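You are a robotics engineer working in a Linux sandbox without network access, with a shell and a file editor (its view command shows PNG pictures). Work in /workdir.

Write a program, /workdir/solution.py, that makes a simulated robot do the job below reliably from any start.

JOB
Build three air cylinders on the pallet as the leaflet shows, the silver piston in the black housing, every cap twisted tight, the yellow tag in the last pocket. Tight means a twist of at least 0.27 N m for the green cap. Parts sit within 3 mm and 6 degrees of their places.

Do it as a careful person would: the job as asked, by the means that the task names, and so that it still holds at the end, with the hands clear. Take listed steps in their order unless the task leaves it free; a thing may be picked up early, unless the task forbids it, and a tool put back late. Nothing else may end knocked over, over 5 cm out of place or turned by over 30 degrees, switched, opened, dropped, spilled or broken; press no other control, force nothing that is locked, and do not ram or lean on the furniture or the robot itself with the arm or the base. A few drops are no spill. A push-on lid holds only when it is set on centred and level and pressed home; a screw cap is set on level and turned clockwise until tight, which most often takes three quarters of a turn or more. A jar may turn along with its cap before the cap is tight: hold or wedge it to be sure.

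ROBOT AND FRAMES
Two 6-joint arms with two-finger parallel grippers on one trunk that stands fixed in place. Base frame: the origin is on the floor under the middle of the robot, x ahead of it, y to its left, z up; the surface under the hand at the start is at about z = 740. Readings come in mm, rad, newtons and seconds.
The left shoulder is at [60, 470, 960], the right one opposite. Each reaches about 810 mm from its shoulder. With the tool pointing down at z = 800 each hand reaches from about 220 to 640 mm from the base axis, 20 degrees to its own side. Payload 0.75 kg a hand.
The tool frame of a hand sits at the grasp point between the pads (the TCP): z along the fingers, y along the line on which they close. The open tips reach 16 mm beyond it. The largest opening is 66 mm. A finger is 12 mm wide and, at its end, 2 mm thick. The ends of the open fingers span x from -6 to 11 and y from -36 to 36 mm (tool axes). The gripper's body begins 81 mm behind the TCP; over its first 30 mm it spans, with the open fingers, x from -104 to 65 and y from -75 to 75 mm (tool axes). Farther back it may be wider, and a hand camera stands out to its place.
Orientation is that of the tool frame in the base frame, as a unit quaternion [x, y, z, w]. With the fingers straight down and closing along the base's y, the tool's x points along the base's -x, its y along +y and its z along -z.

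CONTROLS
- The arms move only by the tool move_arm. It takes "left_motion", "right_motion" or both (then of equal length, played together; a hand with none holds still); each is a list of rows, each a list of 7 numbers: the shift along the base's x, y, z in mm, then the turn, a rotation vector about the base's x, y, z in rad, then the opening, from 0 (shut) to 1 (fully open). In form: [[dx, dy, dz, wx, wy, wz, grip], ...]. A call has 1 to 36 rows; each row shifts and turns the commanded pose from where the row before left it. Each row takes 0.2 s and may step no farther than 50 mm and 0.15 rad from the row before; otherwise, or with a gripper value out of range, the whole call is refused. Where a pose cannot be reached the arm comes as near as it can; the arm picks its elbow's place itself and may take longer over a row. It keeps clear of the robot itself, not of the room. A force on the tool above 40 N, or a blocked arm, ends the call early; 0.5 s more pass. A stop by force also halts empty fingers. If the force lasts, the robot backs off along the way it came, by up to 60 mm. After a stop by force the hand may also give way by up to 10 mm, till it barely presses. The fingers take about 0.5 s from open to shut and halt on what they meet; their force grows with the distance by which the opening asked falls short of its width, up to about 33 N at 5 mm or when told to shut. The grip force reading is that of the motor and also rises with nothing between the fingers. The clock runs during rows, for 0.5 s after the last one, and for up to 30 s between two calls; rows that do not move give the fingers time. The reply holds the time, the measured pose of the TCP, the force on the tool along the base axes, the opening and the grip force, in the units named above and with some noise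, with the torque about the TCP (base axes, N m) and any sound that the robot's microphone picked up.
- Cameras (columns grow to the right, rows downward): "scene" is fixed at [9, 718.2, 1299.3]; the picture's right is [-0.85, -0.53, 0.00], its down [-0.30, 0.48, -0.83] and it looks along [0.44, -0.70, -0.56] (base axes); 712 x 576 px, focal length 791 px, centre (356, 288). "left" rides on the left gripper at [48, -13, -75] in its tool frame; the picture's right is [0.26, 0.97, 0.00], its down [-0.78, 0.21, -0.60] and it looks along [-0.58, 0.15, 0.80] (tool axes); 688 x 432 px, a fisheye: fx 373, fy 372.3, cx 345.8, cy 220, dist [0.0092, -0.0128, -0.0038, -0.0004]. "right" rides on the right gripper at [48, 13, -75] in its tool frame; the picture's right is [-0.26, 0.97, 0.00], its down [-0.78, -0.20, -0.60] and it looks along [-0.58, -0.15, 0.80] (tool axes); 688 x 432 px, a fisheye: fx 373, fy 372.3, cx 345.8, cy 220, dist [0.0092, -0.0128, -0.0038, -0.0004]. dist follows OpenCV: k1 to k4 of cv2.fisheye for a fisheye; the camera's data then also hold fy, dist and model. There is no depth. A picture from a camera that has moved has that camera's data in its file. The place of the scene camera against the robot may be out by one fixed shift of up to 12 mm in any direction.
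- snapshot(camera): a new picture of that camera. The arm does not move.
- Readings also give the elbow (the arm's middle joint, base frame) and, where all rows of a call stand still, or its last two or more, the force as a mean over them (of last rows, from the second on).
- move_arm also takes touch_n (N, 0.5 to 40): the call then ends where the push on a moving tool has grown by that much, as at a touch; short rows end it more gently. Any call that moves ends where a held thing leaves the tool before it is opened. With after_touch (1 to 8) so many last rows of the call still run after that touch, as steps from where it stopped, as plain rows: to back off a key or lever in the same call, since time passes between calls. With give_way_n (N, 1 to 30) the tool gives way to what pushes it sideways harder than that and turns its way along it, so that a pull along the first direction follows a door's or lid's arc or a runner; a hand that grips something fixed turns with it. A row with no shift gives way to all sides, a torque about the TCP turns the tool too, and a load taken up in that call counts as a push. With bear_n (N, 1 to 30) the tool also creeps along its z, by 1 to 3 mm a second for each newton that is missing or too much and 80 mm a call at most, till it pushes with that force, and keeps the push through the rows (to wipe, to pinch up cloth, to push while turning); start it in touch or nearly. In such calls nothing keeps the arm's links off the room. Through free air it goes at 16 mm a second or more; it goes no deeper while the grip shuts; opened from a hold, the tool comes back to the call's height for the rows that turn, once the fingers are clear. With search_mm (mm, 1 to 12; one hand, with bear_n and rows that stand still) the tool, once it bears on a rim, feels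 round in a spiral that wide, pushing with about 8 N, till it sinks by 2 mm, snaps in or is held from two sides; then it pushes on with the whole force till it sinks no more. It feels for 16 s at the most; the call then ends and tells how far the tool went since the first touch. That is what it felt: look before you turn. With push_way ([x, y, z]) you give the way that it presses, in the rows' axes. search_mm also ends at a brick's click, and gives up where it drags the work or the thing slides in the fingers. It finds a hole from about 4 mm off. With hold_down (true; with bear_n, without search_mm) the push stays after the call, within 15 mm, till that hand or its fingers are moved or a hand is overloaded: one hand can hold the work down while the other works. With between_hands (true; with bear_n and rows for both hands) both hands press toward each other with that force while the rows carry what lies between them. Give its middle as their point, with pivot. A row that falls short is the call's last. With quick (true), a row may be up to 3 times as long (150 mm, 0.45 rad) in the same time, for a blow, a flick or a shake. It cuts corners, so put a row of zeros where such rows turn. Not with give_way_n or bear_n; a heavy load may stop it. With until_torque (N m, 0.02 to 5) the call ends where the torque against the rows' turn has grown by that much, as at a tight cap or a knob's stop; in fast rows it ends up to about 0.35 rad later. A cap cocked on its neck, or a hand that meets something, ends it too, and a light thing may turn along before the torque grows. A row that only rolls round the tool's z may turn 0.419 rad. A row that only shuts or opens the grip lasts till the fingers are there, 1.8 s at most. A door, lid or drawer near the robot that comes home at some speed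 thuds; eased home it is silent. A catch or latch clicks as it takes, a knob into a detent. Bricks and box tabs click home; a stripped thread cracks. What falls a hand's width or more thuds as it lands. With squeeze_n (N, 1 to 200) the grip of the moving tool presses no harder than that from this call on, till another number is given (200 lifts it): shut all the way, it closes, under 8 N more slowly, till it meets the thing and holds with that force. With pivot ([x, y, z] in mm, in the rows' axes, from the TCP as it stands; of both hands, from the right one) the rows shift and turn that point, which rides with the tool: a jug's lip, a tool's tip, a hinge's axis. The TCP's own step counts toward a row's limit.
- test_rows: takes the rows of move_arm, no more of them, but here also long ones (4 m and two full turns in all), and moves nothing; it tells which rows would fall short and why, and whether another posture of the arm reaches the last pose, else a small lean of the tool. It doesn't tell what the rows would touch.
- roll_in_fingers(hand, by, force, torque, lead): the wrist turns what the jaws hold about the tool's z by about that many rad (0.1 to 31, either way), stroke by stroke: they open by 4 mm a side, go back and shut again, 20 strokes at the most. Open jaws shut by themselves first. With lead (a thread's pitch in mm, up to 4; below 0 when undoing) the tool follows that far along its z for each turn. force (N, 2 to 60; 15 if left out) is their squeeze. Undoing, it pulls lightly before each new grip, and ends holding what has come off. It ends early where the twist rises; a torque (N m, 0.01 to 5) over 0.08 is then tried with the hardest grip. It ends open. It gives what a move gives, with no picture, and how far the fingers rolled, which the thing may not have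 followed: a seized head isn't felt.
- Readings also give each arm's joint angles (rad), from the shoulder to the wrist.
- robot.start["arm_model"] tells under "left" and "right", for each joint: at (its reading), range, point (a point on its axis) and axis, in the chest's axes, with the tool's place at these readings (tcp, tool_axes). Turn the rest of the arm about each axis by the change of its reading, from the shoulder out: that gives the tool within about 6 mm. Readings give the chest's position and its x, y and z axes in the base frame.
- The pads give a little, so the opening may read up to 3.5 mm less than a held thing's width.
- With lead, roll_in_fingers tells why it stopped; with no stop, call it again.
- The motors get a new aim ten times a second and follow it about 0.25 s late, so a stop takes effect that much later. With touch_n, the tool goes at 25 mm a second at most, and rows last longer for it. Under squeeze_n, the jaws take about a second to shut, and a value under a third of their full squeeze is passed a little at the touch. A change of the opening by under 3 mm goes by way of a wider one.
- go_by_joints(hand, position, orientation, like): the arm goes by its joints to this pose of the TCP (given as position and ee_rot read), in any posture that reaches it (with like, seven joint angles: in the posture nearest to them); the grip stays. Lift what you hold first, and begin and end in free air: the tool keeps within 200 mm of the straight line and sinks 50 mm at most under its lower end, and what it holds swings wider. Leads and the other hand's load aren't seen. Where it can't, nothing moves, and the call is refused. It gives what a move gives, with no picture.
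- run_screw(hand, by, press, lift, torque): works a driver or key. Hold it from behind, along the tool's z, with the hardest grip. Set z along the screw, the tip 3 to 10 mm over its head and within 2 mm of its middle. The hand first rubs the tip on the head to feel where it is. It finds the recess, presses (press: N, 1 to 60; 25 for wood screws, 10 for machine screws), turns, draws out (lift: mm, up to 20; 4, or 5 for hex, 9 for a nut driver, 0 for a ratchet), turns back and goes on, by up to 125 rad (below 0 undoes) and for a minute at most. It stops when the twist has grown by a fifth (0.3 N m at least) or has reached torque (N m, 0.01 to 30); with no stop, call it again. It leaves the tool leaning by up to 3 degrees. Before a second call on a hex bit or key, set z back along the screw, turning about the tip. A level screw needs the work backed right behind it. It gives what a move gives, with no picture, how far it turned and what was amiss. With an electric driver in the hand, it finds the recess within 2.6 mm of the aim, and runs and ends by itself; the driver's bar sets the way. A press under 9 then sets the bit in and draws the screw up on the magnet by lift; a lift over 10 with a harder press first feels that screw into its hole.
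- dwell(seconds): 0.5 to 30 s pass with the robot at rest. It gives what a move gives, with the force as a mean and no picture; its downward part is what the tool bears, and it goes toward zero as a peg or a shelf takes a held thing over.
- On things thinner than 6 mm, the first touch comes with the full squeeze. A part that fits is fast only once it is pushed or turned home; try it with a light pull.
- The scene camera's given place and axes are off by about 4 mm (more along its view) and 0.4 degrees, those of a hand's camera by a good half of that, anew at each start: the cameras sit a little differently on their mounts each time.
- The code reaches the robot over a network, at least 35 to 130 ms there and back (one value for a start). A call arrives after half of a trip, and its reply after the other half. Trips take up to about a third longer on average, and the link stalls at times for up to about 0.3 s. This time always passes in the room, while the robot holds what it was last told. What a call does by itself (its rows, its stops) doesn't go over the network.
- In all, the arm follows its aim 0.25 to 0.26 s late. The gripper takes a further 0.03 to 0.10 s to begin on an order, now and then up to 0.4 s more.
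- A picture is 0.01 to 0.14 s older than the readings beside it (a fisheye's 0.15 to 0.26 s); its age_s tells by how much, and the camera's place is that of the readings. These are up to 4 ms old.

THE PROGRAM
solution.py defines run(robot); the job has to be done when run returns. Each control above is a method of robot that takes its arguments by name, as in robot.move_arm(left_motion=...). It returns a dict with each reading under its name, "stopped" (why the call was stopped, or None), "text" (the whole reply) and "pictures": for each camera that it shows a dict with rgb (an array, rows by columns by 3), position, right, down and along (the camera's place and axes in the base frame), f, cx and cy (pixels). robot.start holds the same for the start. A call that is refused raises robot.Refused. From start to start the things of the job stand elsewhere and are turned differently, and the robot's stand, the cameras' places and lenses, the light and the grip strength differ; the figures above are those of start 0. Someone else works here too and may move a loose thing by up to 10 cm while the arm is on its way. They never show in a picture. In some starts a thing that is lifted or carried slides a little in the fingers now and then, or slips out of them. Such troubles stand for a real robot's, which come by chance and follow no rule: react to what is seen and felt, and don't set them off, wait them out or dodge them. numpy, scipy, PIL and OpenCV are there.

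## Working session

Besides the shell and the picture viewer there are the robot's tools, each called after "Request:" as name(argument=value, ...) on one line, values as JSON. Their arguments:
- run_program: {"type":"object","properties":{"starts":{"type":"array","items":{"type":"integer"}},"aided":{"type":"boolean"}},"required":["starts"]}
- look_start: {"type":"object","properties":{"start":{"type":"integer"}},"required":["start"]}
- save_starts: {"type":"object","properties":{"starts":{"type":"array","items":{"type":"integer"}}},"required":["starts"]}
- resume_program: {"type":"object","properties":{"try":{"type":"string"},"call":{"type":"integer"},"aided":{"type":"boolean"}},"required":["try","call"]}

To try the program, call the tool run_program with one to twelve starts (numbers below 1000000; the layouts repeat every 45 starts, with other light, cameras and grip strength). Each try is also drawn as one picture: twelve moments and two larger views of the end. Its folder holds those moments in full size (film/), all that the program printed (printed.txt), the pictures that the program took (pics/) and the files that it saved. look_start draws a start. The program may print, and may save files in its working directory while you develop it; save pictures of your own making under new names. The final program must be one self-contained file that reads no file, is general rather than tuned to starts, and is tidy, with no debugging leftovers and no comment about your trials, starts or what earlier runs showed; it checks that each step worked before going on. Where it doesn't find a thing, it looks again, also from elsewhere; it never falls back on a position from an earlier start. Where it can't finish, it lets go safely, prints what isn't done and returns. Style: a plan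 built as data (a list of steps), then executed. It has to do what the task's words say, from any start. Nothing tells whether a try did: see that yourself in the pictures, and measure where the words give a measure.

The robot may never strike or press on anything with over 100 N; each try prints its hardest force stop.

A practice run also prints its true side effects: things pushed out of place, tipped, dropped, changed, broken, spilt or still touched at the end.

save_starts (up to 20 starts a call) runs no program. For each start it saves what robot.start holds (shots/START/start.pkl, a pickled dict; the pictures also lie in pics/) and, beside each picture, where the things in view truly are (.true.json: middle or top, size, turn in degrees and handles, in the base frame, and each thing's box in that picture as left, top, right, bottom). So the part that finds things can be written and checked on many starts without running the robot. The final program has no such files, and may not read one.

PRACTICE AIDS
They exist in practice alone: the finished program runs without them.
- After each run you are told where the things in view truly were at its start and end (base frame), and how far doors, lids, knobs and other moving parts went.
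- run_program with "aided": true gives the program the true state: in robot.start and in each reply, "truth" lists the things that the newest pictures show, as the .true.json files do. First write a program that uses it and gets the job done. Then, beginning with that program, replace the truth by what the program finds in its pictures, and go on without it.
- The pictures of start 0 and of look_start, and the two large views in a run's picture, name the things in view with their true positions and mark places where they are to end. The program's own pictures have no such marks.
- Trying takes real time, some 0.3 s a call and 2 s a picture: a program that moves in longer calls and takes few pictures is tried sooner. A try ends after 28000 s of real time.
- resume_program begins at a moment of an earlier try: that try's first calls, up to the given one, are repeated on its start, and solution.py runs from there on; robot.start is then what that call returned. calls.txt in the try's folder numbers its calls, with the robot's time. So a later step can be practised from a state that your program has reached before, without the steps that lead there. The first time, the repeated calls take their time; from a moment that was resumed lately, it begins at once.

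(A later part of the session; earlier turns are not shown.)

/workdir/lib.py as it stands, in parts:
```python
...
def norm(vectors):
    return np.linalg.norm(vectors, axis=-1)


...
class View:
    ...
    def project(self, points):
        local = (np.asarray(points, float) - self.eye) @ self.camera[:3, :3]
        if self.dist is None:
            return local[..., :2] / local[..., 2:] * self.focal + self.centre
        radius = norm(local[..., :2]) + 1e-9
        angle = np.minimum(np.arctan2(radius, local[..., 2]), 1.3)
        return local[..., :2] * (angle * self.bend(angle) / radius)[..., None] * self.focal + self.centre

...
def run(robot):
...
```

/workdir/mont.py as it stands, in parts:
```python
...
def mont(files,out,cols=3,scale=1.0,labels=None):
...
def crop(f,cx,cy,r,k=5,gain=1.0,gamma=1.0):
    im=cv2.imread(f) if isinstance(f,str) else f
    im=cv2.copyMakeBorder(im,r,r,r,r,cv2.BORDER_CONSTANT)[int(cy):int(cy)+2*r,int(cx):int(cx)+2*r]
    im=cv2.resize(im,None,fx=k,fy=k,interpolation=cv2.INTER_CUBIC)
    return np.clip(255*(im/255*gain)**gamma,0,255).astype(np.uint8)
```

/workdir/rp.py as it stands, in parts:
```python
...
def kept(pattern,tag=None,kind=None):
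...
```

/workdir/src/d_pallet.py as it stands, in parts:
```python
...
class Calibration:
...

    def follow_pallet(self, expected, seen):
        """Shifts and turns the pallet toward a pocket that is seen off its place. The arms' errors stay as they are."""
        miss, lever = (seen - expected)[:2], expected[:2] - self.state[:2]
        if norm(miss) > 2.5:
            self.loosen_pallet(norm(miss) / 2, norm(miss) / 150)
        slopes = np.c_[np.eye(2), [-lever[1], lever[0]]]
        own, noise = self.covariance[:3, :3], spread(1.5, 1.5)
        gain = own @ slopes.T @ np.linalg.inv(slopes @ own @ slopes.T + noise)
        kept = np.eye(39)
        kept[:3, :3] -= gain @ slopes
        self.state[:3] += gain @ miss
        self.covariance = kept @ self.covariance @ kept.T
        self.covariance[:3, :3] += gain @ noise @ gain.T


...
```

```bash
cd /workdir; cat src/k_twist.py src/l_job.py; cat dev.py; cat lg.sh; cat st.py; cat tw.py; cat rp.py
```

```text
# ---------------------------------------------------------------------------- tightening a cap

MEETING = np.array([340.0, 50.0, 900.0])  # where one hand holds a cylinder's foot for the other, y to its own side
SIDE_HEADING, SIDE_GRIP, SIDE_GRIP_HEIGHT = 97 * DEG, np.array([TIP[0], 0.0, 11.0]), 6.0
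RIM_GRIP_DEPTH, CENTRING_HEIGHT, CARRYING_HEIGHT = 2.5, 20.5, 18.0
TWIST_STEP, TWIST_STEPS = 4 * DEG, 34
# Torques in N m: what the wrist takes to turn a free cap at the most, and how much more tells of the cap's stop.
FREE_TORQUE, STOP_TORQUE, SLIP_TORQUE = 0.18, 0.42, 0.29


class Twister:
    """Tightens the cap of a lifted cylinder: the other hand holds the housing, which would turn along in its pocket."""

    def __init__(self, handler, pocket, housing):
        self.handler, self.bench, self.load = handler, handler.bench, handler.load
        self.pocket, self.housing = pocket, housing
        self.arm, self.helper = self.load.arm, self.load.arm.other
        self.proud = np.clip(self.load.part.frame[2, 3] - self.load.part.level, 0, PROUD)
        self.hold = self.carrying = None
        self.tightening = 0  # in how many steps the torque has grown before a stop; a sudden stop counts as one

    def present(self):
        """Holds the cylinder out in the middle, with the fingers closing crosswise to the helper's."""
        foot = MEETING * [1, self.arm.side, 1]
        axes = tool_axes(self.arm.side * (SIDE_HEADING - np.pi / 2), heading_and_lean(self.arm.tool)[1])
        self.carrying = self.load.upright_at(foot, pose(foot, axes))
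        self.bench.travel(self.arm, self.carrying)

    def hold_housing(self, attempt):
        helper, axes = self.helper, tool_axes(self.arm.side * SIDE_HEADING, np.pi / 2)
        frame = shifted(self.load.frame, -self.proud * UP)

        def tool(back):
            return pose(carry(frame, UP * SIDE_GRIP_HEIGHT) - axes @ (SIDE_GRIP + [0, 0, back]), axes)

        self.load.feel()
        helper.set_opening(62)
        if not attempt:
            self.bench.travel(helper, tool(80), rest=0, alone=False)
        for back, doubt, reaches in ((50 + 15 * attempt, 5, (28, 22, 15, 10, 6, 4, 3)), (25, 1.5, (8, 5, 3, 2.5))):
            helper.move(tool(back), step=10, rest=1)
            view = self.bench.look(helper)
            dev.keep('side', view, kind=self.housing.name, frame=frame)  #DBG
            fit = refit(view, self.housing, frame, doubt, doubt, 0.015, reaches)
            dev.log(dev.n(), ' side', fit.matched, fit.shown, twist_between(frame, fit.frame) * [1, 1, 1, 57, 57, 57])  #DBG
            if fit.share < 0.4:
                raise Setback(f"the {helper.name} hand does not make out the housing")
            frame = fit.frame
        helper.move(tool(0), step=7)
        target = carry(tool(0), SIDE_GRIP)
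        helper.line_up(SIDE_GRIP, target, 1.2, by=ELBOW, tries=4)
        helper.relax()
        dev.log(dev.n(), ' side error', carry(helper.tool, SIDE_GRIP) - target, 'proud %.1f' % self.proud)  #DBG
        helper.set_opening(0)
        hold = Load(helper, self.load.part, inverse(helper.tool) @ shifted(self.load.frame, -self.proud * UP),
                    self.load.width)
        hold.feel()
        self.hold = self.handler.load = hold

    def see_cap(self):
        """The frame of a cylinder whose cap is where the hand sees the cap."""
        view = self.bench.look(self.arm)
        dev.keep('cap', view, kind='cylinder', frame=self.hold.frame)  #DBG
        fit = locate_capped(view, self.hold.frame, 8)
        if fit.share < 0.4:
            raise Setback("the cap is not to be seen")
        return fit.frame

    def take_anew(self, axes, target_at, tolerance):
        """Lets go of the cylinder that the helper holds, and pinches it by these axes at a point that goes by its cap."""
        arm, point = self.arm, pinch_point(heading_and_lean(axes)[1])
        arm.relax()
        arm.set_opening(52)
        self.hold.feel()
        above = carry(self.hold.frame, UP * (CYLINDER_HEIGHT + PROUD + 7))
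        arm.move(shifted(arm.tool, UP * max(above[2] - lowest_tip(arm.tool), 0)), step=5)
        arm.move(pose(above + 2 * UP - axes @ point, axes), rest=1)
        cap = self.see_cap()
        arm.move(pose(target_at(cap) - axes @ point, axes), step=4)
        for _ in range(4):
            arm.line_up(point, target_at(cap), 0.7 * tolerance, by=ELBOW, tries=5)
            arm.relax()
            cap = self.see_cap()
            dev.log(dev.n(), ' regrip error', carry(arm.tool, point) - target_at(cap))  #DBG
            if (abs(carry(arm.tool, point) - target_at(cap)) < [1.5 * tolerance, 1.5 * tolerance, tolerance]).all():
                break
        arm.set_opening(0)
        self.load.held = inverse(arm.tool) @ cap
        self.load.held[1, 3] -= carry(inverse(arm.tool), target_at(cap))[1]
        dev.log(dev.n(), ' shut %.1f' % arm.opening)  #DBG
        self.load.feel()

    def along_axis(self, heading):
        return turn(np.cross(UP, self.hold.frame[:3, 2])) @ tool_axes(heading, 0)

    def take_both(self, axes, height):
        """Pinches cap and housing together. They are equally wide, so the flat pads centre one on the other."""
        self.take_anew(axes, lambda cap: np.r_[cap[:2, 3], self.hold.frame[2, 3] + height], 1.5)

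    def twist(self, press):
        """Presses on the cap and turns it clockwise. Returns whether it has come to a stop."""
        arm, torques = self.arm, []
        pressed = shifted(arm.tool, -press * UP)
        arm.move(pressed, step=2, trust=0)
        if dev.variant('rub'):  #DBG
            r = dev.variant('rub')  #DBG
            arm.move(*[shifted(pressed, r * rot_z(k * 45 * DEG)[:, 0] - UP * k / 8) for k in range(12)], shifted(pressed, -2 * UP), step=3, trust=0)  #DBG
            dev.log(dev.n(), ' rubbed', twist_between(pressed, arm.tool)[:3], arm.force); dev.peek(arm); dev.log('  peek', dev.theta(self.hold.frame[:3, 3] + 20 * UP))  #DBG
        for _ in range(TWIST_STEPS):
            arm.send([arm.command @ pose(TIP, rot_z(TWIST_STEP)) @ pose(-TIP)])
            torques.append(-arm.moment @ arm.read[:3, 2])
            rise = np.array(torques) - min(np.median(torques[:5]), FREE_TORQUE)
            if rise[-1] > STOP_TORQUE or (len(rise) > 7 and rise[-7:].min() > SLIP_TORQUE):
                self.tightening += max(1, np.sum((rise[-9:] > 0.09) & (rise[-9:] < SLIP_TORQUE)))
                dev.log(dev.n(), ' TWIST', *['%.0f' % (100 * t) for t in torques], 'ramp', self.tightening, dev.sound())  #DBG
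                return True
        dev.log(dev.n(), ' TWIST no stop', *['%.0f' % (100 * t) for t in torques])  #DBG
        return False

    def turn_home(self, attempt):
        """Centres the cap, so that it drops into its seat, and twists it to its stop."""
        side = self.arm.side
        if attempt and not self.tightening:
            self.take_both(self.along_axis(side * (SIDE_HEADING - np.pi / 2)), CENTRING_HEIGHT)
        if dev.variant('bare') and not attempt: pass  #DBG
        elif not self.tightening:
            self.take_both(self.along_axis(side * (SIDE_HEADING - np.pi)), CENTRING_HEIGHT)
        depth = RIM_GRIP_DEPTH - 0.3 * self.tightening
        self.take_anew(self.along_axis(self.arm.bearing(self.hold.frame[:3, 3]) + 60 * DEG),
                       lambda cap: carry(cap, UP * (CYLINDER_HEIGHT - depth)), 0.8)
        if not self.twist(press=3 + attempt):
            raise Setback("the cap turns but does not take")
        if self.tightening < 3:
            raise Setback("the cap has stopped without growing tighter first")
        self.bench.tight.add(self.pocket)

    def hand_back(self):
        """Takes the cylinder back from the helper. The hand that is then empty withdraws."""
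        try:
            if self.hold:
                persist(lambda attempt: self.take_both(self.carrying[:3, :3], CARRYING_HEIGHT), 4)
                self.handler.load = self.load
        finally:
            empty = self.handler.load.arm.other
            empty.relax()
            empty.set_opening(62)
            empty.move(empty.tool @ pose([0, 0, -80]), step=10)
            self.bench.park(empty)

    def tighten(self):
        self.present()
        try:
            persist(self.hold_housing, 3)
            persist(self.turn_home, 6)
        finally:
            self.hand_back()


# ---------------------------------------------------------------------------- the job

@dataclass(frozen=True)
class Step:
    action: str
    kind: Kind
    pocket: str

    def __str__(self):
        return f"{self.action} the {self.kind.name} ({self.pocket} pocket)"


CYLINDERS = {"back left": (RED_HOUSING, BLACK_PISTON, SPRING),
             "back right": (BLACK_HOUSING, SILVER_PISTON, SPRING),
             "front right": (SILVER_HOUSING, BLACK_PISTON, SPRING)}
PLAN = ([Step("fit", kinds[layer], pocket) for layer in range(3) for pocket, kinds in CYLINDERS.items()]
        + [step for pocket in CYLINDERS for step in (Step("fit", CAP, pocket), Step("tighten", CYLINDER, pocket))]
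        + [Step("fit", TAG, "front left")])
TRIES = 5


class Builder:
    """Carries out the steps of the plan and checks each."""

    def __init__(self, robot):
        self.bench = Bench(robot, [step.kind for step in PLAN if step.action == "fit"])
        self.handler = Handler(self.bench)

    def choose(self, kind, pocket):
        """The planner for that loose part of this kind which is the easiest to fit, or is already over the pocket."""
        planners = [Planner(self.bench, part, pocket) for part in self.bench.loose if part.kind is kind]
        return min(planners, key=lambda planner: (planner.part.level <= PALLET_TOP, planner.next_move(detours=False).cost),
                   default=None)

    def fetch(self, kind, pocket):
        """Takes a part of this kind into a hand that can put it into the pocket. Returns the grasp for that."""
        planner = self.choose(kind, pocket)
        for _ in range(8):
            move = planner and self.handler.approach(planner)
            if not (move and self.handler.pick(planner.part, move.pick)):
                print(f"looking again for a {kind.name}")
                self.bench.look_again(kind, planner and planner.part)
                planner = self.choose(kind, pocket)
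            elif move.spot is not None:
                self.handler.set_down(move.put, move.spot)
                planner = Planner(self.bench, planner.part, pocket)
            else:
                return move.put
        raise Setback(f"the {kind.name} does not come within reach")

    def put_in(self, kind, pocket, put):
        """Puts the held part into its place and looks whether it sits there; if need be, from straight above too."""
        bench = self.bench
        sits = bench.sits(bench.look(self.handler.insert(put, pocket)), kind, pocket)
        for arm, tool in [] if sits else bench.overheads(pocket)[:3]:
            if not sits:
                bench.travel(arm, tool)
                sits = bench.sits(bench.look(arm), kind, pocket)
        dev.log('RESULT', sits, dev.near(bench.pocket(pocket) + 10 * UP, 45))  #DBG
        if not sits:
            bench.loose.append(Part(kind, pose(bench.pocket(pocket) + kind.mouth * UP), PALLET_TOP + kind.mouth))
            raise Setback(f"the {kind.name} does not sit in its place")
        bench.wanted.remove(kind)
        bench.filled[pocket].append(kind)

    def fit(self, kind, pocket):
        self.put_in(kind, pocket, self.fetch(kind, pocket))

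    def tighten(self, kind, pocket):
        """Lifts the cylinder out, tightens its cap between both hands and puts it back."""
        bench = self.bench
        if bench.filled[pocket]:
            bench.filled[pocket] = []
            bench.wanted.append(kind)
            bench.loose.append(Part(kind, pose(bench.pocket(pocket) + kind.seat * UP), PALLET_TOP + kind.seat))
        put = self.fetch(kind, pocket)
        if pocket not in bench.tight:
            Twister(self.handler, pocket, CYLINDERS[pocket][0]).tighten()
        self.put_in(kind, pocket, put)

    def recover(self, pocket):
        """Sets down what is still held, or looks where it has fallen."""
        bench, load = self.bench, self.handler.load
        if load and load.is_held:
            move = Planner(bench, load.part, pocket).way_out(load)
            if move.put is None:
                raise Setback(f"there is no room to set the {load.part.kind.name} down")
            self.handler.set_down(move.put, move.spot)
        elif load:
            self.handler.load = None
            bench.travel(load.arm, load.arm.raised(load.arm.tool, TRAVEL_HEIGHT))
            bench.look_again(load.part.kind, None)

    def carry_out(self, step):
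        """Tries the step till it has worked, a few times at the most. Returns whether it has."""
        dev.log('=====', step, dev.clock())  #DBG
        for attempt in range(TRIES + 1):
            try:
                self.recover(step.pocket)
                if attempt < TRIES:
                    getattr(self, step.action)(step.kind, step.pocket)
                    return True
            except Setback as reason:
                print(f"{step}: {reason}")
                dev.log(dev.n(), 'SETBACK', reason)  #DBG
        return False


def run(robot):
    robot = dev.start(robot)  #DBG
    builder, left = Builder(robot), list(PLAN)
    try:
        persist(builder.bench.survey, 3)
        while left and builder.carry_out(left[0]):
            left.pop(0)
        for arm in builder.bench.arms:
            builder.bench.park(arm)
    except (Setback, robot.Refused) as reason:
        print(reason)
    for step in left:
        print("not done:", step)
    dev.log('GAVE UP' if left else 'done', dev.clock())  #DBG
"""development harness: records calls, can fast-forward through a recorded try"""
import pickle, glob, os, sys, time, numpy as np, cv2
np.set_printoptions(precision=2,suppress=True,linewidth=200)
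_log=None
def log(*a):
    global _log
    if _log is None: _log=open('log.txt','w')
    print(*a,file=_log,flush=True)
def pack(r):
    r=dict(r); r.pop('text',None) if not r.get('stopped') else None
    if r.get('pictures'): r['pictures']={k:{**p,'rgb':cv2.imencode('.png',np.asarray(p['rgb']))[1]} for k,p in r['pictures'].items()}
    return r
def unpack(r):
    r=dict(r); r.setdefault('text','')
    if r.get('pictures'): r['pictures']={k:{**p,'rgb':cv2.imdecode(p['rgb'],1)} for k,p in r['pictures'].items()}
    return r
def records(run):
    out=[]; f=open(f'/workdir/runs/{run}/rec.pkl','rb')
    while True:
        try: out.append(pickle.load(f))
        except Exception: return out
class End(BaseException): pass
class Rec:
    class Refused(Exception): pass
    def __init__(s,robot,replay=None,save=True):
        s.spent={}; s.robot=robot; s.n=0; s.f=open('rec.pkl','wb') if save else None; s.old=[]
        if robot is not None: s.Refused=robot.Refused
        if replay: s.old=records(replay[0])[:replay[1]+1]; s.start=unpack(s.old[0][2])
        else: s.start=robot.start
        s.last=s.start; s.truth=s.start.get('truth'); s.put('start',{},s.start)
    def put(s,n,k,r):
        if s.f: pickle.dump((n,k,pack(r)),s.f); s.f.flush()
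    def __getattr__(s,name):
        def call(**k):
            s.n+=1
            if s.n<len(s.old):
                if s.old[s.n][0]!=name: log('REPLAY MISMATCH',s.n,name,s.old[s.n][0]); raise End()
                r=unpack(s.old[s.n][2]); k=s.old[s.n][1]
            elif s.robot is None: raise End()
            else:
                t0=time.time(); r=getattr(s.robot,name)(**k); s.spent[name]=s.spent.get(name,0)+time.time()-t0
            s.put(name,k,r); s.truth=r.get('truth',s.truth)
            if 'time' in r: s.last=r
            return r
        return call
def ticket(tag):
    """a different small number for each try that runs with this tag"""
    os.makedirs('/workdir/tickets',exist_ok=True)
    for i in range(1000):
        try: os.close(os.open(f'/workdir/tickets/{tag}_{i}',os.O_CREAT|os.O_EXCL)); return i
        except FileExistsError: pass
STEPS,LAG=24,0.075
R=None; T0=time.time()
def start(robot):
    global R,T0
    T0=time.time(); rp=None
    if os.path.exists('/workdir/replay.txt'): a=open('/workdir/replay.txt').read().split(); rp=(a[0],int(a[1]))
    R=Rec(robot,rp); return R
def n(): return R.n
def clock(): return 'call %d sim %.0f real %.0f'%(R.n,R.last['time'],time.time()-T0)
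def sound():
    t=R.last.get('text',''); return [l for l in t.split('\n') if 'sound' in l.lower() or 'heard' in l.lower()] or ''
def near(p,r=25):
    return ' | '.join('%s %s y%s t%s'%(t['name'],[int(x) for x in t['centre']],t.get('yaw'),t.get('tilt')) for t in (R.truth or []) if np.linalg.norm(np.subtract(t['centre'],p))<r and 'holder' not in t['name'])
PEEK=True
def peek(arm):
    if PEEK: R.snapshot(camera=arm.name)
def keep(tag,view,**k):
    """saves a view with its context for offline work"""
    import copy
    v=copy.copy(view); d={a:getattr(v,a) for a in('camera','focal','centre','dist')}; d['rgb']=cv2.imencode('.png',v.rgb)[1]; d['free']=np.packbits(v.free)
    d['tool']=v.camera@np.linalg.inv(v.arm.mount); d['arm']=v.arm.name
    with open('kept.pkl','ab') as f: pickle.dump((tag,R.n,d,k,R.truth),f)

VAR=None
def variant(name):
    global VAR
    if VAR is None:
        import json; tag,table=json.load(open('/workdir/variants.json')); VAR=table[ticket(tag)%len(table)]; log('VARIANT',VAR)
    return VAR.get(name,0)
def theta(p):
    T=[t for t in (R.truth or []) if np.linalg.norm(np.subtract(t['centre'],p))<45]; h=[t for t in T if 'housing' in t['name']]; c=[t for t in T if 'green' in t['name']]
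    if not(h and c): return 'unseen'
    h,c=h[0],c[0]; return 'THETA %.0f dz %.0f tilt %s %s housing yaw %s'%((h['yaw']+60-c['yaw']+30)%120-30,c['centre'][2]-h['centre'][2],h['tilt'],c['tilt'],h['yaw'])
DONE=set(); RNG=np.random.default_rng()
def offset(kind,pocket):
    """a deliberate error at the first try of each piston and spring"""
    if not(kind.drop and variant('offset')) or (kind.name,pocket) in DONE: return 0
    DONE.add((kind.name,pocket)); size=RNG.choice(variant('offset')); a=RNG.uniform(0,2*np.pi); log('OFFSET',kind.name,pocket,size,'%.0f'%np.degrees(a))
    return size*np.array([np.cos(a),np.sin(a),0])
#!/bin/bash
# lg.sh run pattern [lines]: the log from the first line that matches
awk -v p="$2" '$0~p{f=1} f' runs/$1/log.txt | sed -e 's/array(//g; s/np.float64//g; s/  */ /g; s/\[ /[/g; s/ \]/]/g; s/bronze //g' | cut -c1-${W:-170} | head -${3:-1000}
"""insertion statistics"""
import sys,glob,re
for f in sorted(glob.glob(f'/workdir/runs/{sys.argv[1]}*/log.txt')):
    out=[]; cur=None
    for l in open(f):
        if l.startswith('====='):
            m=re.match(r'===== (\w+) the (.*) \(',l); cur=[''.join(w[0] for w in m.group(2).split()),0,0,'']; out.append(cur)
        elif cur is None: continue
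        elif l.startswith('  sunk'): cur[1]+=1
        elif ' plan ' in l and cur[3]=='': cur[3]=l.split('[')[0].split()[-1][0]+'/'+l.split('[')[1].split(']')[0].split()[-1].rstrip('.')
        elif 'SETBACK' in l or 'RETRY' in l: cur[2]+=1
    print(f.split('/')[-2][4:],' '.join('%s%d%s%s'%(c[0],c[1],'!'*c[2],'('+c[3]+')' if c[1]>1 else '') for c in out))
"""twist sequences"""
import sys,glob,re
for f in sorted(glob.glob(f'/workdir/runs/{sys.argv[1]}*/log.txt')):
    s='';last=''
    for l in open(f):
        if l.startswith('=====') and s: print(f.split('/')[-2][9:],s); s=''
        m=re.search(r'THETA (-?\d+) dz (\d+) tilt (\d+) (\d+)',l)
        if m: last='%s/%s/%s,%s'%m.groups()
        if l.startswith('===== tighten'): s=last+' '; last=''; first=True
        if not s: continue
        if re.match(r'\d+  cylinder',l) and first: s+='> '+last+' '; first=False
        if 'regrip error' in l: err=re.findall(r'-?\d+\.?\d*',l.split('[')[1])
        if re.match(r'\d+  shut',l): first=True; s+='S%s '%l.split()[2] 
        if 'TWIST' in l: s+='z%s '%err[2]+('NO ' if 'no stop' in l else 'OK '); 
"""rp.py: replays a recorded try offline through the current program; hooks get called on the way"""
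import lib, dev, sys, numpy as np
from lib import *
from mont import *
def replay(run,upto=10**6,quiet=True):
    out=[]
    dev.log=(lambda *a: None) if quiet else print
    def start(robot): dev.R=dev.Rec(None,(run,upto),save=False); return dev.R
    dev.start=start
    try: lib.run(None)
    except dev.End: pass
def draw(v,kind,frame,r=45,k=4,im=None,c=None,colour=(0,255,0)):
    c=v.project(kind.middle(frame)).astype(int) if c is None else c
    im=crop(v.rgb[...,::-1].copy(),*c,r,k,1.15,0.75) if im is None else im
    for p in projected_outline(v,kind.outline(carry(inverse(frame),v.eye)),frame)[1]:
        cv2.circle(im,tuple(np.int32(((p-c+r+0.5)*k-0.5)*16)),14,colour,-1,cv2.LINE_AA,4)
    return im
import pickle,glob
KIND={k.name:k for k in(RED_HOUSING,BLACK_HOUSING,SILVER_HOUSING,BLACK_PISTON,SILVER_PISTON,CAP,SPRING,TAG,CYLINDER)}
def kept(pattern,tag=None,kind=None):
    for f in sorted(glob.glob(f'/workdir/runs/{pattern}/kept.pkl')):
        fh=open(f,'rb')
        while True:
            try: t,n,d,k,truth=pickle.load(fh)
            except EOFError: break
            if (tag and t not in tag) or (kind and k.get('kind') not in kind): continue
            rgb=cv2.imdecode(d['rgb'],1); c=d['camera']
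            v=View(dict(rgb=rgb,right=c[:3,0],down=c[:3,1],along=c[:3,2],position=c[:3,3],f=d['focal'][0],fy=d['focal'][1],cx=d['centre'][0],cy=d['centre'][1],dist=d['dist']))
            v.free=np.unpackbits(d['free']).reshape(rgb.shape[:2]).astype(bool); v.tool=d['tool']; v.n=n; v.run=f.split('/')[-2]; v.tag=t; v.truth=truth; v.k=k
            yield v
```

```bash
cd /workdir; ls runs | tail -14; cat > t8.py <<'E'
import glob,re,sys
for f in sorted(glob.glob('/workdir/runs/037*/log.txt')):
    cur=None
    for l in open(f):
        l=re.sub(r'\s+',' ',l).replace('bronze ','').strip()
        if l.startswith('OFFSET'): cur=[l]
        elif cur is not None:
            if l.startswith('sunk'): cur.append(l[:60])
            if l.startswith('RESULT'):
                k='spring' if 'spring' in cur[0] else 'piston'
                print(f.split('/')[-2][9:],cur[0][7:],'|',cur[1],'|',l.split()[1],[x.strip() for x in l.split(' ',2)[-1].split('|') if k in x]); cur=None
E
python3 t8.py | cut -c1-200
```

```text
036_start8
036_start9
037_start0
037_start10
037_start12
037_start14
037_start15
037_start16
037_start17
037_start18
037_start19
037_start20
037_start7
037_start9
0 black piston back left 2.5 227 | sunk [ 0.7 -0.02 0.87] [-8.3 6.5 7.4] lean -10 | True ['black piston [472, 117, 784] y-133.0 t0']
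0 silver piston back right 2.5 154 | sunk [ 0.64 -0.32 0.08] [-3.5 6.1 9. ] lean 18 | True ['silver piston [355, 106, 784] y38.0 t0']
0 black piston front right 2.5 179 | sunk [ 0.88 -0.36 0.78] [-6.2 5.5 13.8] lean -0 | True ['black piston [347, 174, 784] y-119.0 t0']
0 spring back left 2.5 196 | sunk [-0.23 0.2 -0.25] [-8.3 6.3 7. ] lean -2 | True ['spring [473, 119, 786] y-34.0 t0']
0 spring back right 2.5 76 | sunk [0.11 0.03 0.35] [-2.3 1.8 6. ] lean -1 | True ['spring [354, 109, 803] y20.0 t3']
0 spring front right 3.5 189 | sunk [0.37 0.04 0.62] [-4.2 4.2 10.1] lean -1 | True ['spring [346, 175, 786] y31.0 t0']
10 black piston back left 2.5 150 | sunk [-0.43 0.33 -0.77] [-2.7 3.4 6.6] lean 30 | True ['black piston [465, 119, 784] y-20.0 t0']
10 silver piston back right 1.5 104 | sunk [ 1.03 0.7 -0.21] [-6.7 -8. 2.3] lean 20 | True ['silver piston [466, 0, 784] y71.0 t0']
10 black piston front right 1.5 123 | sunk [-0.52 -0.48 -0.05] [-8. 7.1 5.1] lean 30 | True ['black piston [394, 0, 784] y-144.0 t0']
10 spring back left 1.5 135 | sunk [ 0.11 0.35 -0.8 ] [-4.6 5.6 5.6] lean 21 | True ['spring [466, 119, 786] y-74.0 t0']
10 spring back right 1.5 60 | sunk [ 0.29 -0.06 -1.45] [-10.8 -13.4 4.3] lean 20 | True ['spring [466, 1, 786] y89.0 t0']
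10 spring front right 2.5 84 | sunk [ 0.16 -0.14 -0.46] [-7.5 9.1 4. ] lean 9 | True ['spring [393, -2, 786] y68.0 t0']
12 black piston back left 2.5 78 | sunk [ 0.83 -0.68 -2.67] [1.5 1.9 3.7] lean 10 | True ['black piston [474, -37, 784] y-59.0 t0']
12 silver piston back right 2.5 338 | sunk [-0.24 -0.92 -0.51] [-0.3 -0.6 7.3] lean -0 | True ['silver piston [467, -154, 784] y-6.0 t0']
12 black piston front right 1.5 230 | sunk [-0.05 0.12 0.71] [-4.4 -3.9 8.2] lean -0 | True ['black piston [398, -150, 784] y-45.0 t0']
12 spring back left 2.5 156 | sunk [ 0.01 -0.13 0.04] [ -9.8 -10.9 4. ] lean 9 | True ['spring [476, -38, 786] y22.0 t0']
12 spring back right 2.5 80 | sunk [-0.34 0.6 -0.61] [-9.7 -6.1 6.5] lean 20 | False ['spring [467, -151, 803] y152.0 t3']
12 spring front right 2.5 325 | sunk [ 0.44 0.06 -0.52] [-7.2 -4.9 8.7] lean 19 | True ['spring [396, -148, 786] y-88.0 t0']
14 black piston back left 1.5 311 | sunk [-0.2 0.18 0.14] [-8.9 9.5 4.5] lean 10 | True ['black piston [466, 19, 784] y-41.0 t0']
14 silver piston back right 3.5 117 | sunk [-0.51 0.2 0.45] [-10.1 -9.5 5. ] lean -0 | True ['silver piston [464, -99, 784] y72.0 t0']
14 black piston front right 3.5 148 | sunk [ 0.19 -0.16 -0.23] [-1.4 -2.6 4.7] lean -0 | True ['black piston [396, -99, 784] y-61.0 t0']
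14 spring back left 2.5 226 | sunk [0.83 0.56 0.51] [-1.3 -1.3 3.9] lean 20 | True ['spring [465, 19, 786] y-136.0 t0']
14 spring back right 2.5 210 | sunk [-0.41 -0.43 -0.22] [-2.6 -2.2 5.2] lean -1 | True ['spring [462, -101, 803] y-146.0 t4']
14 spring front right 3.5 300 | sunk [ 0.15 -0.01 -0.72] [-7. -5.1 6.9] lean 29 | True ['spring [397, -103, 803] y-127.0 t4']
15 black piston back left 2.5 126 | sunk [-0.13 -0.64 0.36] [ 1.1 -0.4 6.6] lean 10 | True ['black piston [513, 117, 784] y-47.0 t0']
15 silver piston back right 2.5 200 | sunk [-0.38 0.3 -2.18] [1.6 3.2 3. ] lean 31 | True ['silver piston [516, -2, 784] y135.0 t0']
15 black piston front right 1.5 104 | sunk [-0.77 -0.65 -5.66] [-9.3 -7. 2.6] lean 38 | True ['black piston [445, -4, 784] y-55.0 t0']
15 spring back left 2.5 26 | sunk [-0.71 0.3 -0.23] [-3.2 2.4 5.3] lean -12 | True ['spring [512, 114, 786] y16.0 t0']
15 spring back right 2.5 317 | sunk [ 0.2 -0.15 0.32] [ -9.8 -10.7 4.1] lean 29 | True ['spring [520, -3, 803] y-133.0 t4']
15 spring front right 2.5 341 | sunk [-0.61 -0.62 0.6 ] [0.2 0.9 6.8] lean 20 | True ['spring [443, -5, 786] y144.0 t0']
16 black piston back left 3.5 237 | sunk [-0.43 0.17 -0.72] [-4.1 2.8 8.8] lean -0 | True ['black piston [428, 213, 784] y-9.0 t0']
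16 silver piston back right 3.5 226 | sunk [-0.33 0.25 0.15] [-5.1 5.5 7. ] lean 10 | True ['silver piston [421, 94, 784] y-130.0 t0']
16 black piston front right 1.5 176 | sunk [-0.18 0.87 -0.37] [-2.8 3.7 7.7] lean 0 | True ['black piston [352, 98, 784] y-123.0 t0']
16 spring back left 3.5 188 | sunk [-0.08 0.32 -0.66] [-4.7 2.3 4.5] lean 10 | True ['spring [430, 212, 786] y-70.0 t0']
16 spring back right 2.5 210 | sunk [-0.69 0.58 -1.07] [-1.3 -2. 4.7] lean 30 | True ['spring [420, 96, 786] y-146.0 t0']
16 spring front right 1.5 192 | sunk [-0.35 0.35 0.27] [-4.4 5.9 5.9] lean -1 | True ['spring [354, 98, 786] y80.0 t0']
17 black piston back left 3.5 69 | sunk [0.96 0.65 1.5 ] [ -8.7 -11.5 5.9] lean 31 | True ['black piston [467, 69, 784] y154.0 t0']
17 silver piston back right 1.5 351 | sunk [-0.33 0.49 0.72] [-9.5 -9.7 4.7] lean 10 | True ['silver piston [466, -49, 784] y108.0 t0']
17 black piston front right 1.5 164 | sunk [-0.25 -0.04 0. ] [-7.7 -6.5 6.1] lean 30 | True ['black piston [395, -50, 784] y87.0 t0']
17 spring back left 2.5 16 | sunk [-0.4 -0.02 -4.16] [-1.2 1.1 2.7] lean 19 | True ['spring [467, 70, 786] y117.0 t0']
17 spring back right 2.5 216 | sunk [ 0.28 -0.35 0. ] [-8.8 -9.1 6. ] lean -13 | True ['spring [466, -48, 786] y33.0 t0']
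17 spring front right 2.5 75 | sunk [-0.89 -1. -4.31] [-2.7 -2.6 2.6] lean 19 | True ['spring [396, -50, 786] y67.0 t0']
18 black piston back left 2.5 238 | sunk [-0.06 -0.34 0.3 ] [-2.6 -2.8 6.7] lean 10 | True ['black piston [466, -30, 784] y-18.0 t0']
18 silver piston back right 2.5 66 | sunk [0.88 0.03 0.71] [-3. -2.8 7. ] lean -0 | True ['silver piston [466, -149, 784] y80.0 t0']
18 black piston front right 2.5 153 | sunk [-0.11 0.46 1.65] [0.4 0.8 7.4] lean -10 | True ['black piston [397, -149, 784] y-16.0 t0']
18 spring back left 2.5 276 | sunk [-0.41 0.48 1.04] [-10. -10.6 5. ] lean 10 | True ['spring [464, -30, 786] y131.0 t0']
18 spring back right 2.5 231 | sunk [-0.14 0.19 -0.2 ] [-2.5 -1. 5.4] lean -1 | False ['spring [467, -147, 798] y-36.0 t27']
19 black piston back left 2.5 152 | sunk [ 0.62 -0.18 0.34] [-7. 5.9 7. ] lean 20 | True ['black piston [471, 164, 784] y-103.0 t0']
7 black piston back left 3.5 104 | sunk [ 0.62 -0.31 -0.52] [-6.5 5.9 4.9] lean -10 | True ['black piston [467, 63, 784] y80.0 t0']
7 silver piston back right 2.5 171 | sunk [-0.46 0.41 0.79] [-6.5 -7.7 5.1] lean -10 | True ['silver piston [460, -55, 784] y77.0 t0']
7 black piston front right 1.5 234 | sunk [-0.46 0.29 0.37] [-3.6 -4.7 4. ] lean 0 | True ['black piston [390, -53, 784] y17.0 t0']
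7 spring back left 3.5 158 | sunk [-0.95 0.75 -4.5 ] [-9.6 8.3 1.5] lean -12 | True ['spring [464, 65, 786] y14.0 t0']
7 spring back right 2.5 86 | sunk [ 0.09 -0.26 -0.36] [-0.8 -1.8 4.3] lean 19 | True ['spring [460, -58, 798] y75.0 t30']
7 spring front right 1.5 199 | sunk [-0.72 -1.46 -4.43] [-3.5 -6.4 2. ] lean -12 | True ['spring [392, -51, 786] y38.0 t0']
9 black piston back left 3.5 45 | sunk [ 0.47 -0.09 1.5 ] [-9.1 6.5 5.1] lean 20 | True ['black piston [542, 84, 784] y-67.0 t0']
9 silver piston back right 1.5 103 | sunk [ 0.55 -0.55 0.11] [-12. -10.5 4.7] lean 21 | True ['silver piston [533, -36, 784] y-19.0 t0']
9 black piston front right 1.5 73 | sunk [0.05 0.39 0.84] [-1. -2.3 5.8] lean 10 | True ['black piston [464, -30, 784] y-66.0 t0']
9 spring back left 3.5 17 | sunk [-0.97 0.07 1.21] [-7.4 5. 5.2] lean -21 | True ['spring [540, 84, 786] y-77.0 t0']
9 spring back right 2.5 328 | sunk [-0.34 0.39 -0.85] [-8.5 -8.4 5.6] lean 19 | True ['spring [535, -35, 786] y116.0 t0']
9 spring front right 1.5 87 | sunk [0.7 0.41 0.18] [3.7 2.3 6.4] lean -21 | True ['spring [465, -30, 786] y-171.0 t0']
```

```bash
cd /workdir; cat mont.py; for s in 0 7 14 15 12 18; do echo == $s; grep -n "check spring" runs/037_start$s/log.txt | sed -e 's/  */ /g; s/bronze //g' | cut -c1-220; done
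```

```text
import sys,cv2,numpy as np
def mont(files,out,cols=3,scale=1.0,labels=None):
    ims=[]
    for i,f in enumerate(files):
        im=cv2.imread(f) if isinstance(f,str) else f.copy()
        if scale!=1: im=cv2.resize(im,None,fx=scale,fy=scale,interpolation=cv2.INTER_AREA if scale<1 else cv2.INTER_CUBIC)
        if labels: cv2.putText(im,str(labels[i]),(5,18),0,0.6,(0,255,255),2)
        ims.append(im)
    h=max(i.shape[0] for i in ims); w=max(i.shape[1] for i in ims)
    rows=(len(ims)+cols-1)//cols
    M=np.zeros((rows*h,cols*w,3),np.uint8)
    for i,im in enumerate(ims):
        M[i//cols*h:i//cols*h+im.shape[0],i%cols*w:i%cols*w+im.shape[1]]=im
    cv2.imwrite(out,M)
def crop(f,cx,cy,r,k=5,gain=1.0,gamma=1.0):
    im=cv2.imread(f) if isinstance(f,str) else f
    im=cv2.copyMakeBorder(im,r,r,r,r,cv2.BORDER_CONSTANT)[int(cy):int(cy)+2*r,int(cx):int(cx)+2*r]
    im=cv2.resize(im,None,fx=k,fy=k,interpolation=cv2.INTER_CUBIC)
    return np.clip(255*(im/255*gain)**gamma,0,255).astype(np.uint8)
== 0
137:242 check spring (67, 67) 0.71 153 171 [ 0.22 -0.9 0.18 -0.99 1.01 -0. ] 1.00 red housing [472, 117, 783] y-1.0 t0 | black piston [472, 118, 784] y-133.0 t0 | spring [473, 119, 786] y-34.0 t0
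151:264 check spring (78, 78) 0.46 110 194 [-0.31 -0.2 1.31 -1.96 2.16 -0. ] 1.00 spring [354, 109, 803] y20.0 t3 | black housing [354, 106, 783] y-83.0 t0 | silver piston [354, 106, 784] y38.0 t0
165:287 check spring (60, 60) 0.55 111 145 [ 0.53 0.05 -0.78 -0.29 0.02 -0. ] 1.00 black piston [347, 175, 784] y-119.0 t0 | spring [346, 175, 786] y31.0 t0 | silver housing [347, 175, 783] y97.0 t0
== 7
129:230 check spring (41, 67) 0.73 152 171 [-1.76 0.67 -1.26 -0.82 -0.19 0. ] 1.00 red housing [466, 64, 783] y54.0 t0 | black piston [465, 65, 784] y83.0 t0 | spring [464, 65, 786] y14.0 t0
143:252 check spring (55, 55) 0.28 86 166 [-0.62 0.1 -1.07 -0.71 0.95 -0. ] 1.00 black housing [460, -55, 783] y65.0 t0 | silver piston [460, -55, 784] y77.0 t0 | spring [460, -58, 798] y75.0 t30
157:273 check spring (75, 76) 0.49 89 144 [-0.48 -0.8 -1.02 -0.96 0.17 -0. ] 1.00 silver housing [391, -52, 783] y-83.0 t0 | black piston [391, -52, 784] y19.0 t0 | spring [392, -51, 786] y38.0 t0
== 14
116:190 check spring None 0.70 145 168 [-0.21 -0.15 0.73 -0.79 1.04 -0. ] 1.00 red housing [466, 20, 783] y104.0 t0 | black piston [466, 20, 784] y-41.0 t0 | spring [465, 19, 786] y-136.0 t0
130:209 check spring None 0.36 81 194 [-0.51 -1.7 3.77 1.84 -1.64 -0. ] 1.00 black housing [464, -99, 783] y-160.0 t0 | silver piston [464, -99, 784] y72.0 t0 | spring [462, -101, 803] y-146.0 t4
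131:211 check spring (64, 64) 0.27 81 167 [-0.66 0.91 -1.2 -0.8 1.54 -0. ] 1.00 black housing [464, -99, 783] y-160.0 t0 | silver piston [464, -99, 784] y72.0 t0 | spring [462, -101, 803] y-146.0 t4
145:233 check spring (53, 55) 0.53 102 144 [ 0.01 0.84 -0.08 0.05 0.33 0. ] 1.00 spring [397, -103, 803] y-127.0 t4 | silver housing [395, -99, 783] y-66.0 t0 | black piston [395, -99, 784] y-62.0 t0
== 15
130:224 check spring (49, 61) 0.73 167 180 [-0.89 -1.07 -1.45 -0.45 -0.32 -0. ] 1.00 red housing [513, 117, 783] y-94.0 t0 | black piston [513, 116, 784] y-47.0 t0 | spring [512, 114, 786] y16.0 t0
144:249 check spring None 0.37 79 171 [-3.46 -1.34 1.84 -0.24 2.23 -0. ] 0.62 black housing [516, -2, 783] y-142.0 t0 | silver piston [516, -2, 784] y135.0 t0 | spring [520, -3, 803] y-133.0 t4
145:251 check spring (49, 49) 0.32 86 166 [ 0.13 -0.34 -0.95 -0.44 0.71 0. ] 0.62 black housing [516, -2, 783] y-142.0 t0 | silver piston [516, -2, 784] y135.0 t0 | spring [520, -3, 803] y-133.0 t4
146:254 check spring None 0.35 90 166 [-0.7 -0.68 -1.43 0.52 1.44 -0. ] 0.62 black housing [516, -2, 783] y-142.0 t0 | silver piston [516, -2, 784] y135.0 t0 | spring [520, -3, 803] y-133.0 t4
147:256 check spring None 0.37 77 181 [-0.56 0.93 0.87 1.53 -0.07 0. ] 0.75 black housing [516, -2, 783] y-142.0 t0 | silver piston [516, -2, 784] y135.0 t0 | spring [520, -3, 803] y-133.0 t4
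161:275 check spring None 0.63 123 146 [-0.72 -0.06 -0.2 0.63 0.5 0. ] 1.00 spring [443, -5, 786] y144.0 t0 | silver housing [445, -3, 783] y137.0 t0 | black piston [445, -4, 784] y-54.0 t0
== 12
121:219 check spring None 0.68 146 168 [ 0.86 -1.03 -0.64 -0.28 0.47 0. ] 1.00 red housing [474, -37, 783] y110.0 t0 | spring [476, -38, 786] y22.0 t0 | black piston [474, -37, 784] y-59.0 t0
135:245 check spring (71, 71) 0.27 64 189 [ 0.62 -1.93 3.28 0.11 0.77 -0. ] 0.62 black housing [467, -154, 783] y6.0 t0 | silver piston [467, -154, 784] y-6.0 t0 | spring [467, -151, 803] y152.0 t3
136:247 check spring (52, 52) 0.31 78 194 [-3.5 -0.58 5.83 1.28 -2.14 -0. ] 0.62 black housing [467, -154, 783] y6.0 t0 | silver piston [467, -154, 784] y-6.0 t0 | spring [467, -151, 803] y152.0 t3
137:249 check spring None 0.32 69 194 [-3.09 1.73 5.04 0.35 -3.17 -0. ] 0.81 black housing [467, -154, 783] y6.0 t0 | silver piston [467, -154, 784] y-6.0 t0 | spring [467, -151, 803] y152.0 t3
138:251 check spring None 0.26 66 185 [-1.25 -1.2 2.56 0.49 -1.37 0. ] 0.56 black housing [467, -154, 783] y6.0 t0 | silver piston [467, -154, 784] y-6.0 t0 | spring [467, -151, 803] y152.0 t3
151:271 check spring None 0.36 94 170 [-1.03 0.06 -0.93 -0.62 0.07 0. ] 1.00 black housing [467, -154, 783] y4.0 t0 | silver piston [467, -154, 784] y-8.0 t0 | spring [466, -154, 786] y153.0 t0
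165:294 check spring (63, 64) 0.54 111 145 [-0.01 1.34 0.09 -0.08 0.43 0. ] 1.00 black piston [397, -149, 784] y-45.0 t0 | spring [396, -148, 786] y-88.0 t0 | silver housing [398, -150, 783] y-102.0 t0
== 18
120:186 check spring None 0.71 153 169 [-0.98 -0.3 -0.09 -0.71 1.23 0. ] 1.00 red housing [465, -30, 783] y83.0 t0 | black piston [464, -30, 784] y-18.0 t0 | spring [464, -30, 786] y131.0 t0
134:207 check spring (56, 56) 0.44 105 194 [-1.41 -0.56 4.33 1.38 -3.26 -0. ] 1.00 spring [467, -147, 798] y-36.0 t27 | black housing [466, -149, 783] y-109.0 t0 | silver piston [466, -149, 784] y80.0 t0
135:209 check spring (59, 59) 0.35 74 194 [-1.27 -0.06 2.59 0.46 -2.14 -0. ] 1.00 spring [467, -147, 798] y-36.0 t27 | black housing [466, -149, 783] y-109.0 t0 | silver piston [466, -149, 784] y80.0 t0
136:211 check spring None 0.36 78 194 [-3.63 2.1 6.17 0.83 -1.59 -0. ] 1.00 spring [467, -147, 798] y-36.0 t27 | black housing [466, -149, 783] y-109.0 t0 | silver piston [466, -149, 784] y80.0 t0
137:213 check spring None 0.34 76 194 [-1.07 -1.55 3.07 1.52 -1.11 0. ] 1.00 spring [467, -147, 798] y-36.0 t27 | black housing [466, -149, 783] y-109.0 t0 | silver piston [466, -149, 784] y80.0 t0
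158:274 check spring (67, 69) 0.26 54 175 [ 1.05 -1.83 1.01 -2.49 -1.04 0.01] 1.00 spring [466, -150, 786] y-57.0 t0 | black housing [466, -149, 783] y-110.0 t0 | silver piston [467, -149, 784] y81.0 t0 | spring [465, -1
159:276 check spring (57, 57) 0.39 77 194 [-2.09 -0.48 4.53 2.92 -2.79 -0.01] 1.00 spring [466, -150, 786] y-57.0 t0 | black housing [466, -149, 783] y-110.0 t0 | silver piston [467, -149, 784] y81.0 t0 | spring [465, -1
160:278 check spring None 0.38 91 194 [-1.74 0.62 3.94 -0.44 -4.18 -0.01] 1.00 spring [466, -150, 786] y-57.0 t0 | black housing [466, -149, 783] y-110.0 t0 | silver piston [467, -149, 784] y81.0 t0 | spring [465, -151, 
161:280 check spring None 0.32 70 194 [-1.5 -3.55 4.9 0.7 -0.27 -0. ] 1.00 spring [466, -150, 786] y-57.0 t0 | black housing [466, -149, 783] y-110.0 t0 | silver piston [467, -149, 784] y81.0 t0 | spring [465, -151, 803]
174:301 check spring (53, 53) 0.39 98 194 [-1.22 -0.44 4.06 3.38 -2.48 0. ] 1.00 spring [466, -151, 786] y-57.0 t0 | black housing [466, -150, 783] y-110.0 t0 | silver piston [467, -150, 784] y81.0 t0 | spring [466, -150
175:303 check spring (57, 58) 0.34 78 194 [-3.46 -2.2 6.31 -0.5 -1.17 0.01] 1.00 spring [466, -151, 786] y-57.0 t0 | black housing [466, -150, 783] y-110.0 t0 | silver piston [467, -150, 784] y81.0 t0 | spring [466, -150
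176:305 check spring None 0.38 95 194 [-1.5 0.6 4.35 -0.32 -4.39 0. ] 1.00 spring [466, -151, 786] y-57.0 t0 | black housing [466, -150, 783] y-110.0 t0 | silver piston [467, -150, 784] y81.0 t0 | spring [466, -150, 803]
177:307 check spring None 0.34 82 194 [-0.95 -1.3 3.88 5.12 -1.37 0. ] 1.00 spring [466, -151, 786] y-57.0 t0 | black housing [466, -150, 783] y-110.0 t0 | silver piston [467, -150, 784] y81.0 t0 | spring [466, -150, 803
190:327 check spring (56, 56) 0.45 91 194 [-1.27 -0.61 3.83 2.07 -1.39 0. ] 1.00 spring [466, -150, 786] y-57.0 t0 | black housing [466, -150, 783] y-110.0 t0 | silver piston [467, -149, 784] y81.0 t0 | spring [467, -148
191:329 check spring (60, 60) 0.33 65 171 [-1.05 -0.83 0.36 -1.52 1.99 0. ] 1.00 spring [466, -150, 786] y-57.0 t0 | black housing [466, -150, 783] y-110.0 t0 | silver piston [467, -149, 784] y81.0 t0 | spring [467, -148
192:331 check spring None 0.34 83 194 [-1.53 0.34 3.96 -0.8 -3.99 -0.01] 1.00 spring [466, -150, 786] y-57.0 t0 | black housing [466, -150, 783] y-110.0 t0 | silver piston [467, -149, 784] y81.0 t0 | spring [467, -148, 8
193:333 check spring None 0.33 74 171 [-0.4 -1.29 0.24 -1.55 2.39 0. ] 1.00 spring [466, -150, 786] y-57.0 t0 | black housing [466, -150, 783] y-110.0 t0 | silver piston [467, -149, 784] y81.0 t0 | spring [467, -148, 803
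```

```bash
cd /workdir; cat > t9.py <<'E'
from rp import *
ims=[];lab=[]
for v in kept('037*',['check'],['spring']):
    e=v.k['expected']
    T=[t for t in v.truth if 'spring' in t['name'] and np.linalg.norm(np.subtract(t['centre'][:2],e[:2,3]))<25]
    z=max([t['centre'][2] for t in T],default=0)
    if (z>790 and v.run[-2:]!='18') or (v.k['outer']=='black housing' and z<790) or (v.run[-2:]=='18' and v.n<214):
        c=v.project(e[:3,3]+[0,0,28]).astype(int)
        ims.append(crop(v.rgb[...,::-1].copy(),*c,90,1.6,1.15,0.75)); lab.append('%s %d z%d'%(v.run[9:],v.n,z))
print(len(ims))
mont(ims,'v/a.png',6,1,lab)
E
python3 t9.py
```

```text
23
```

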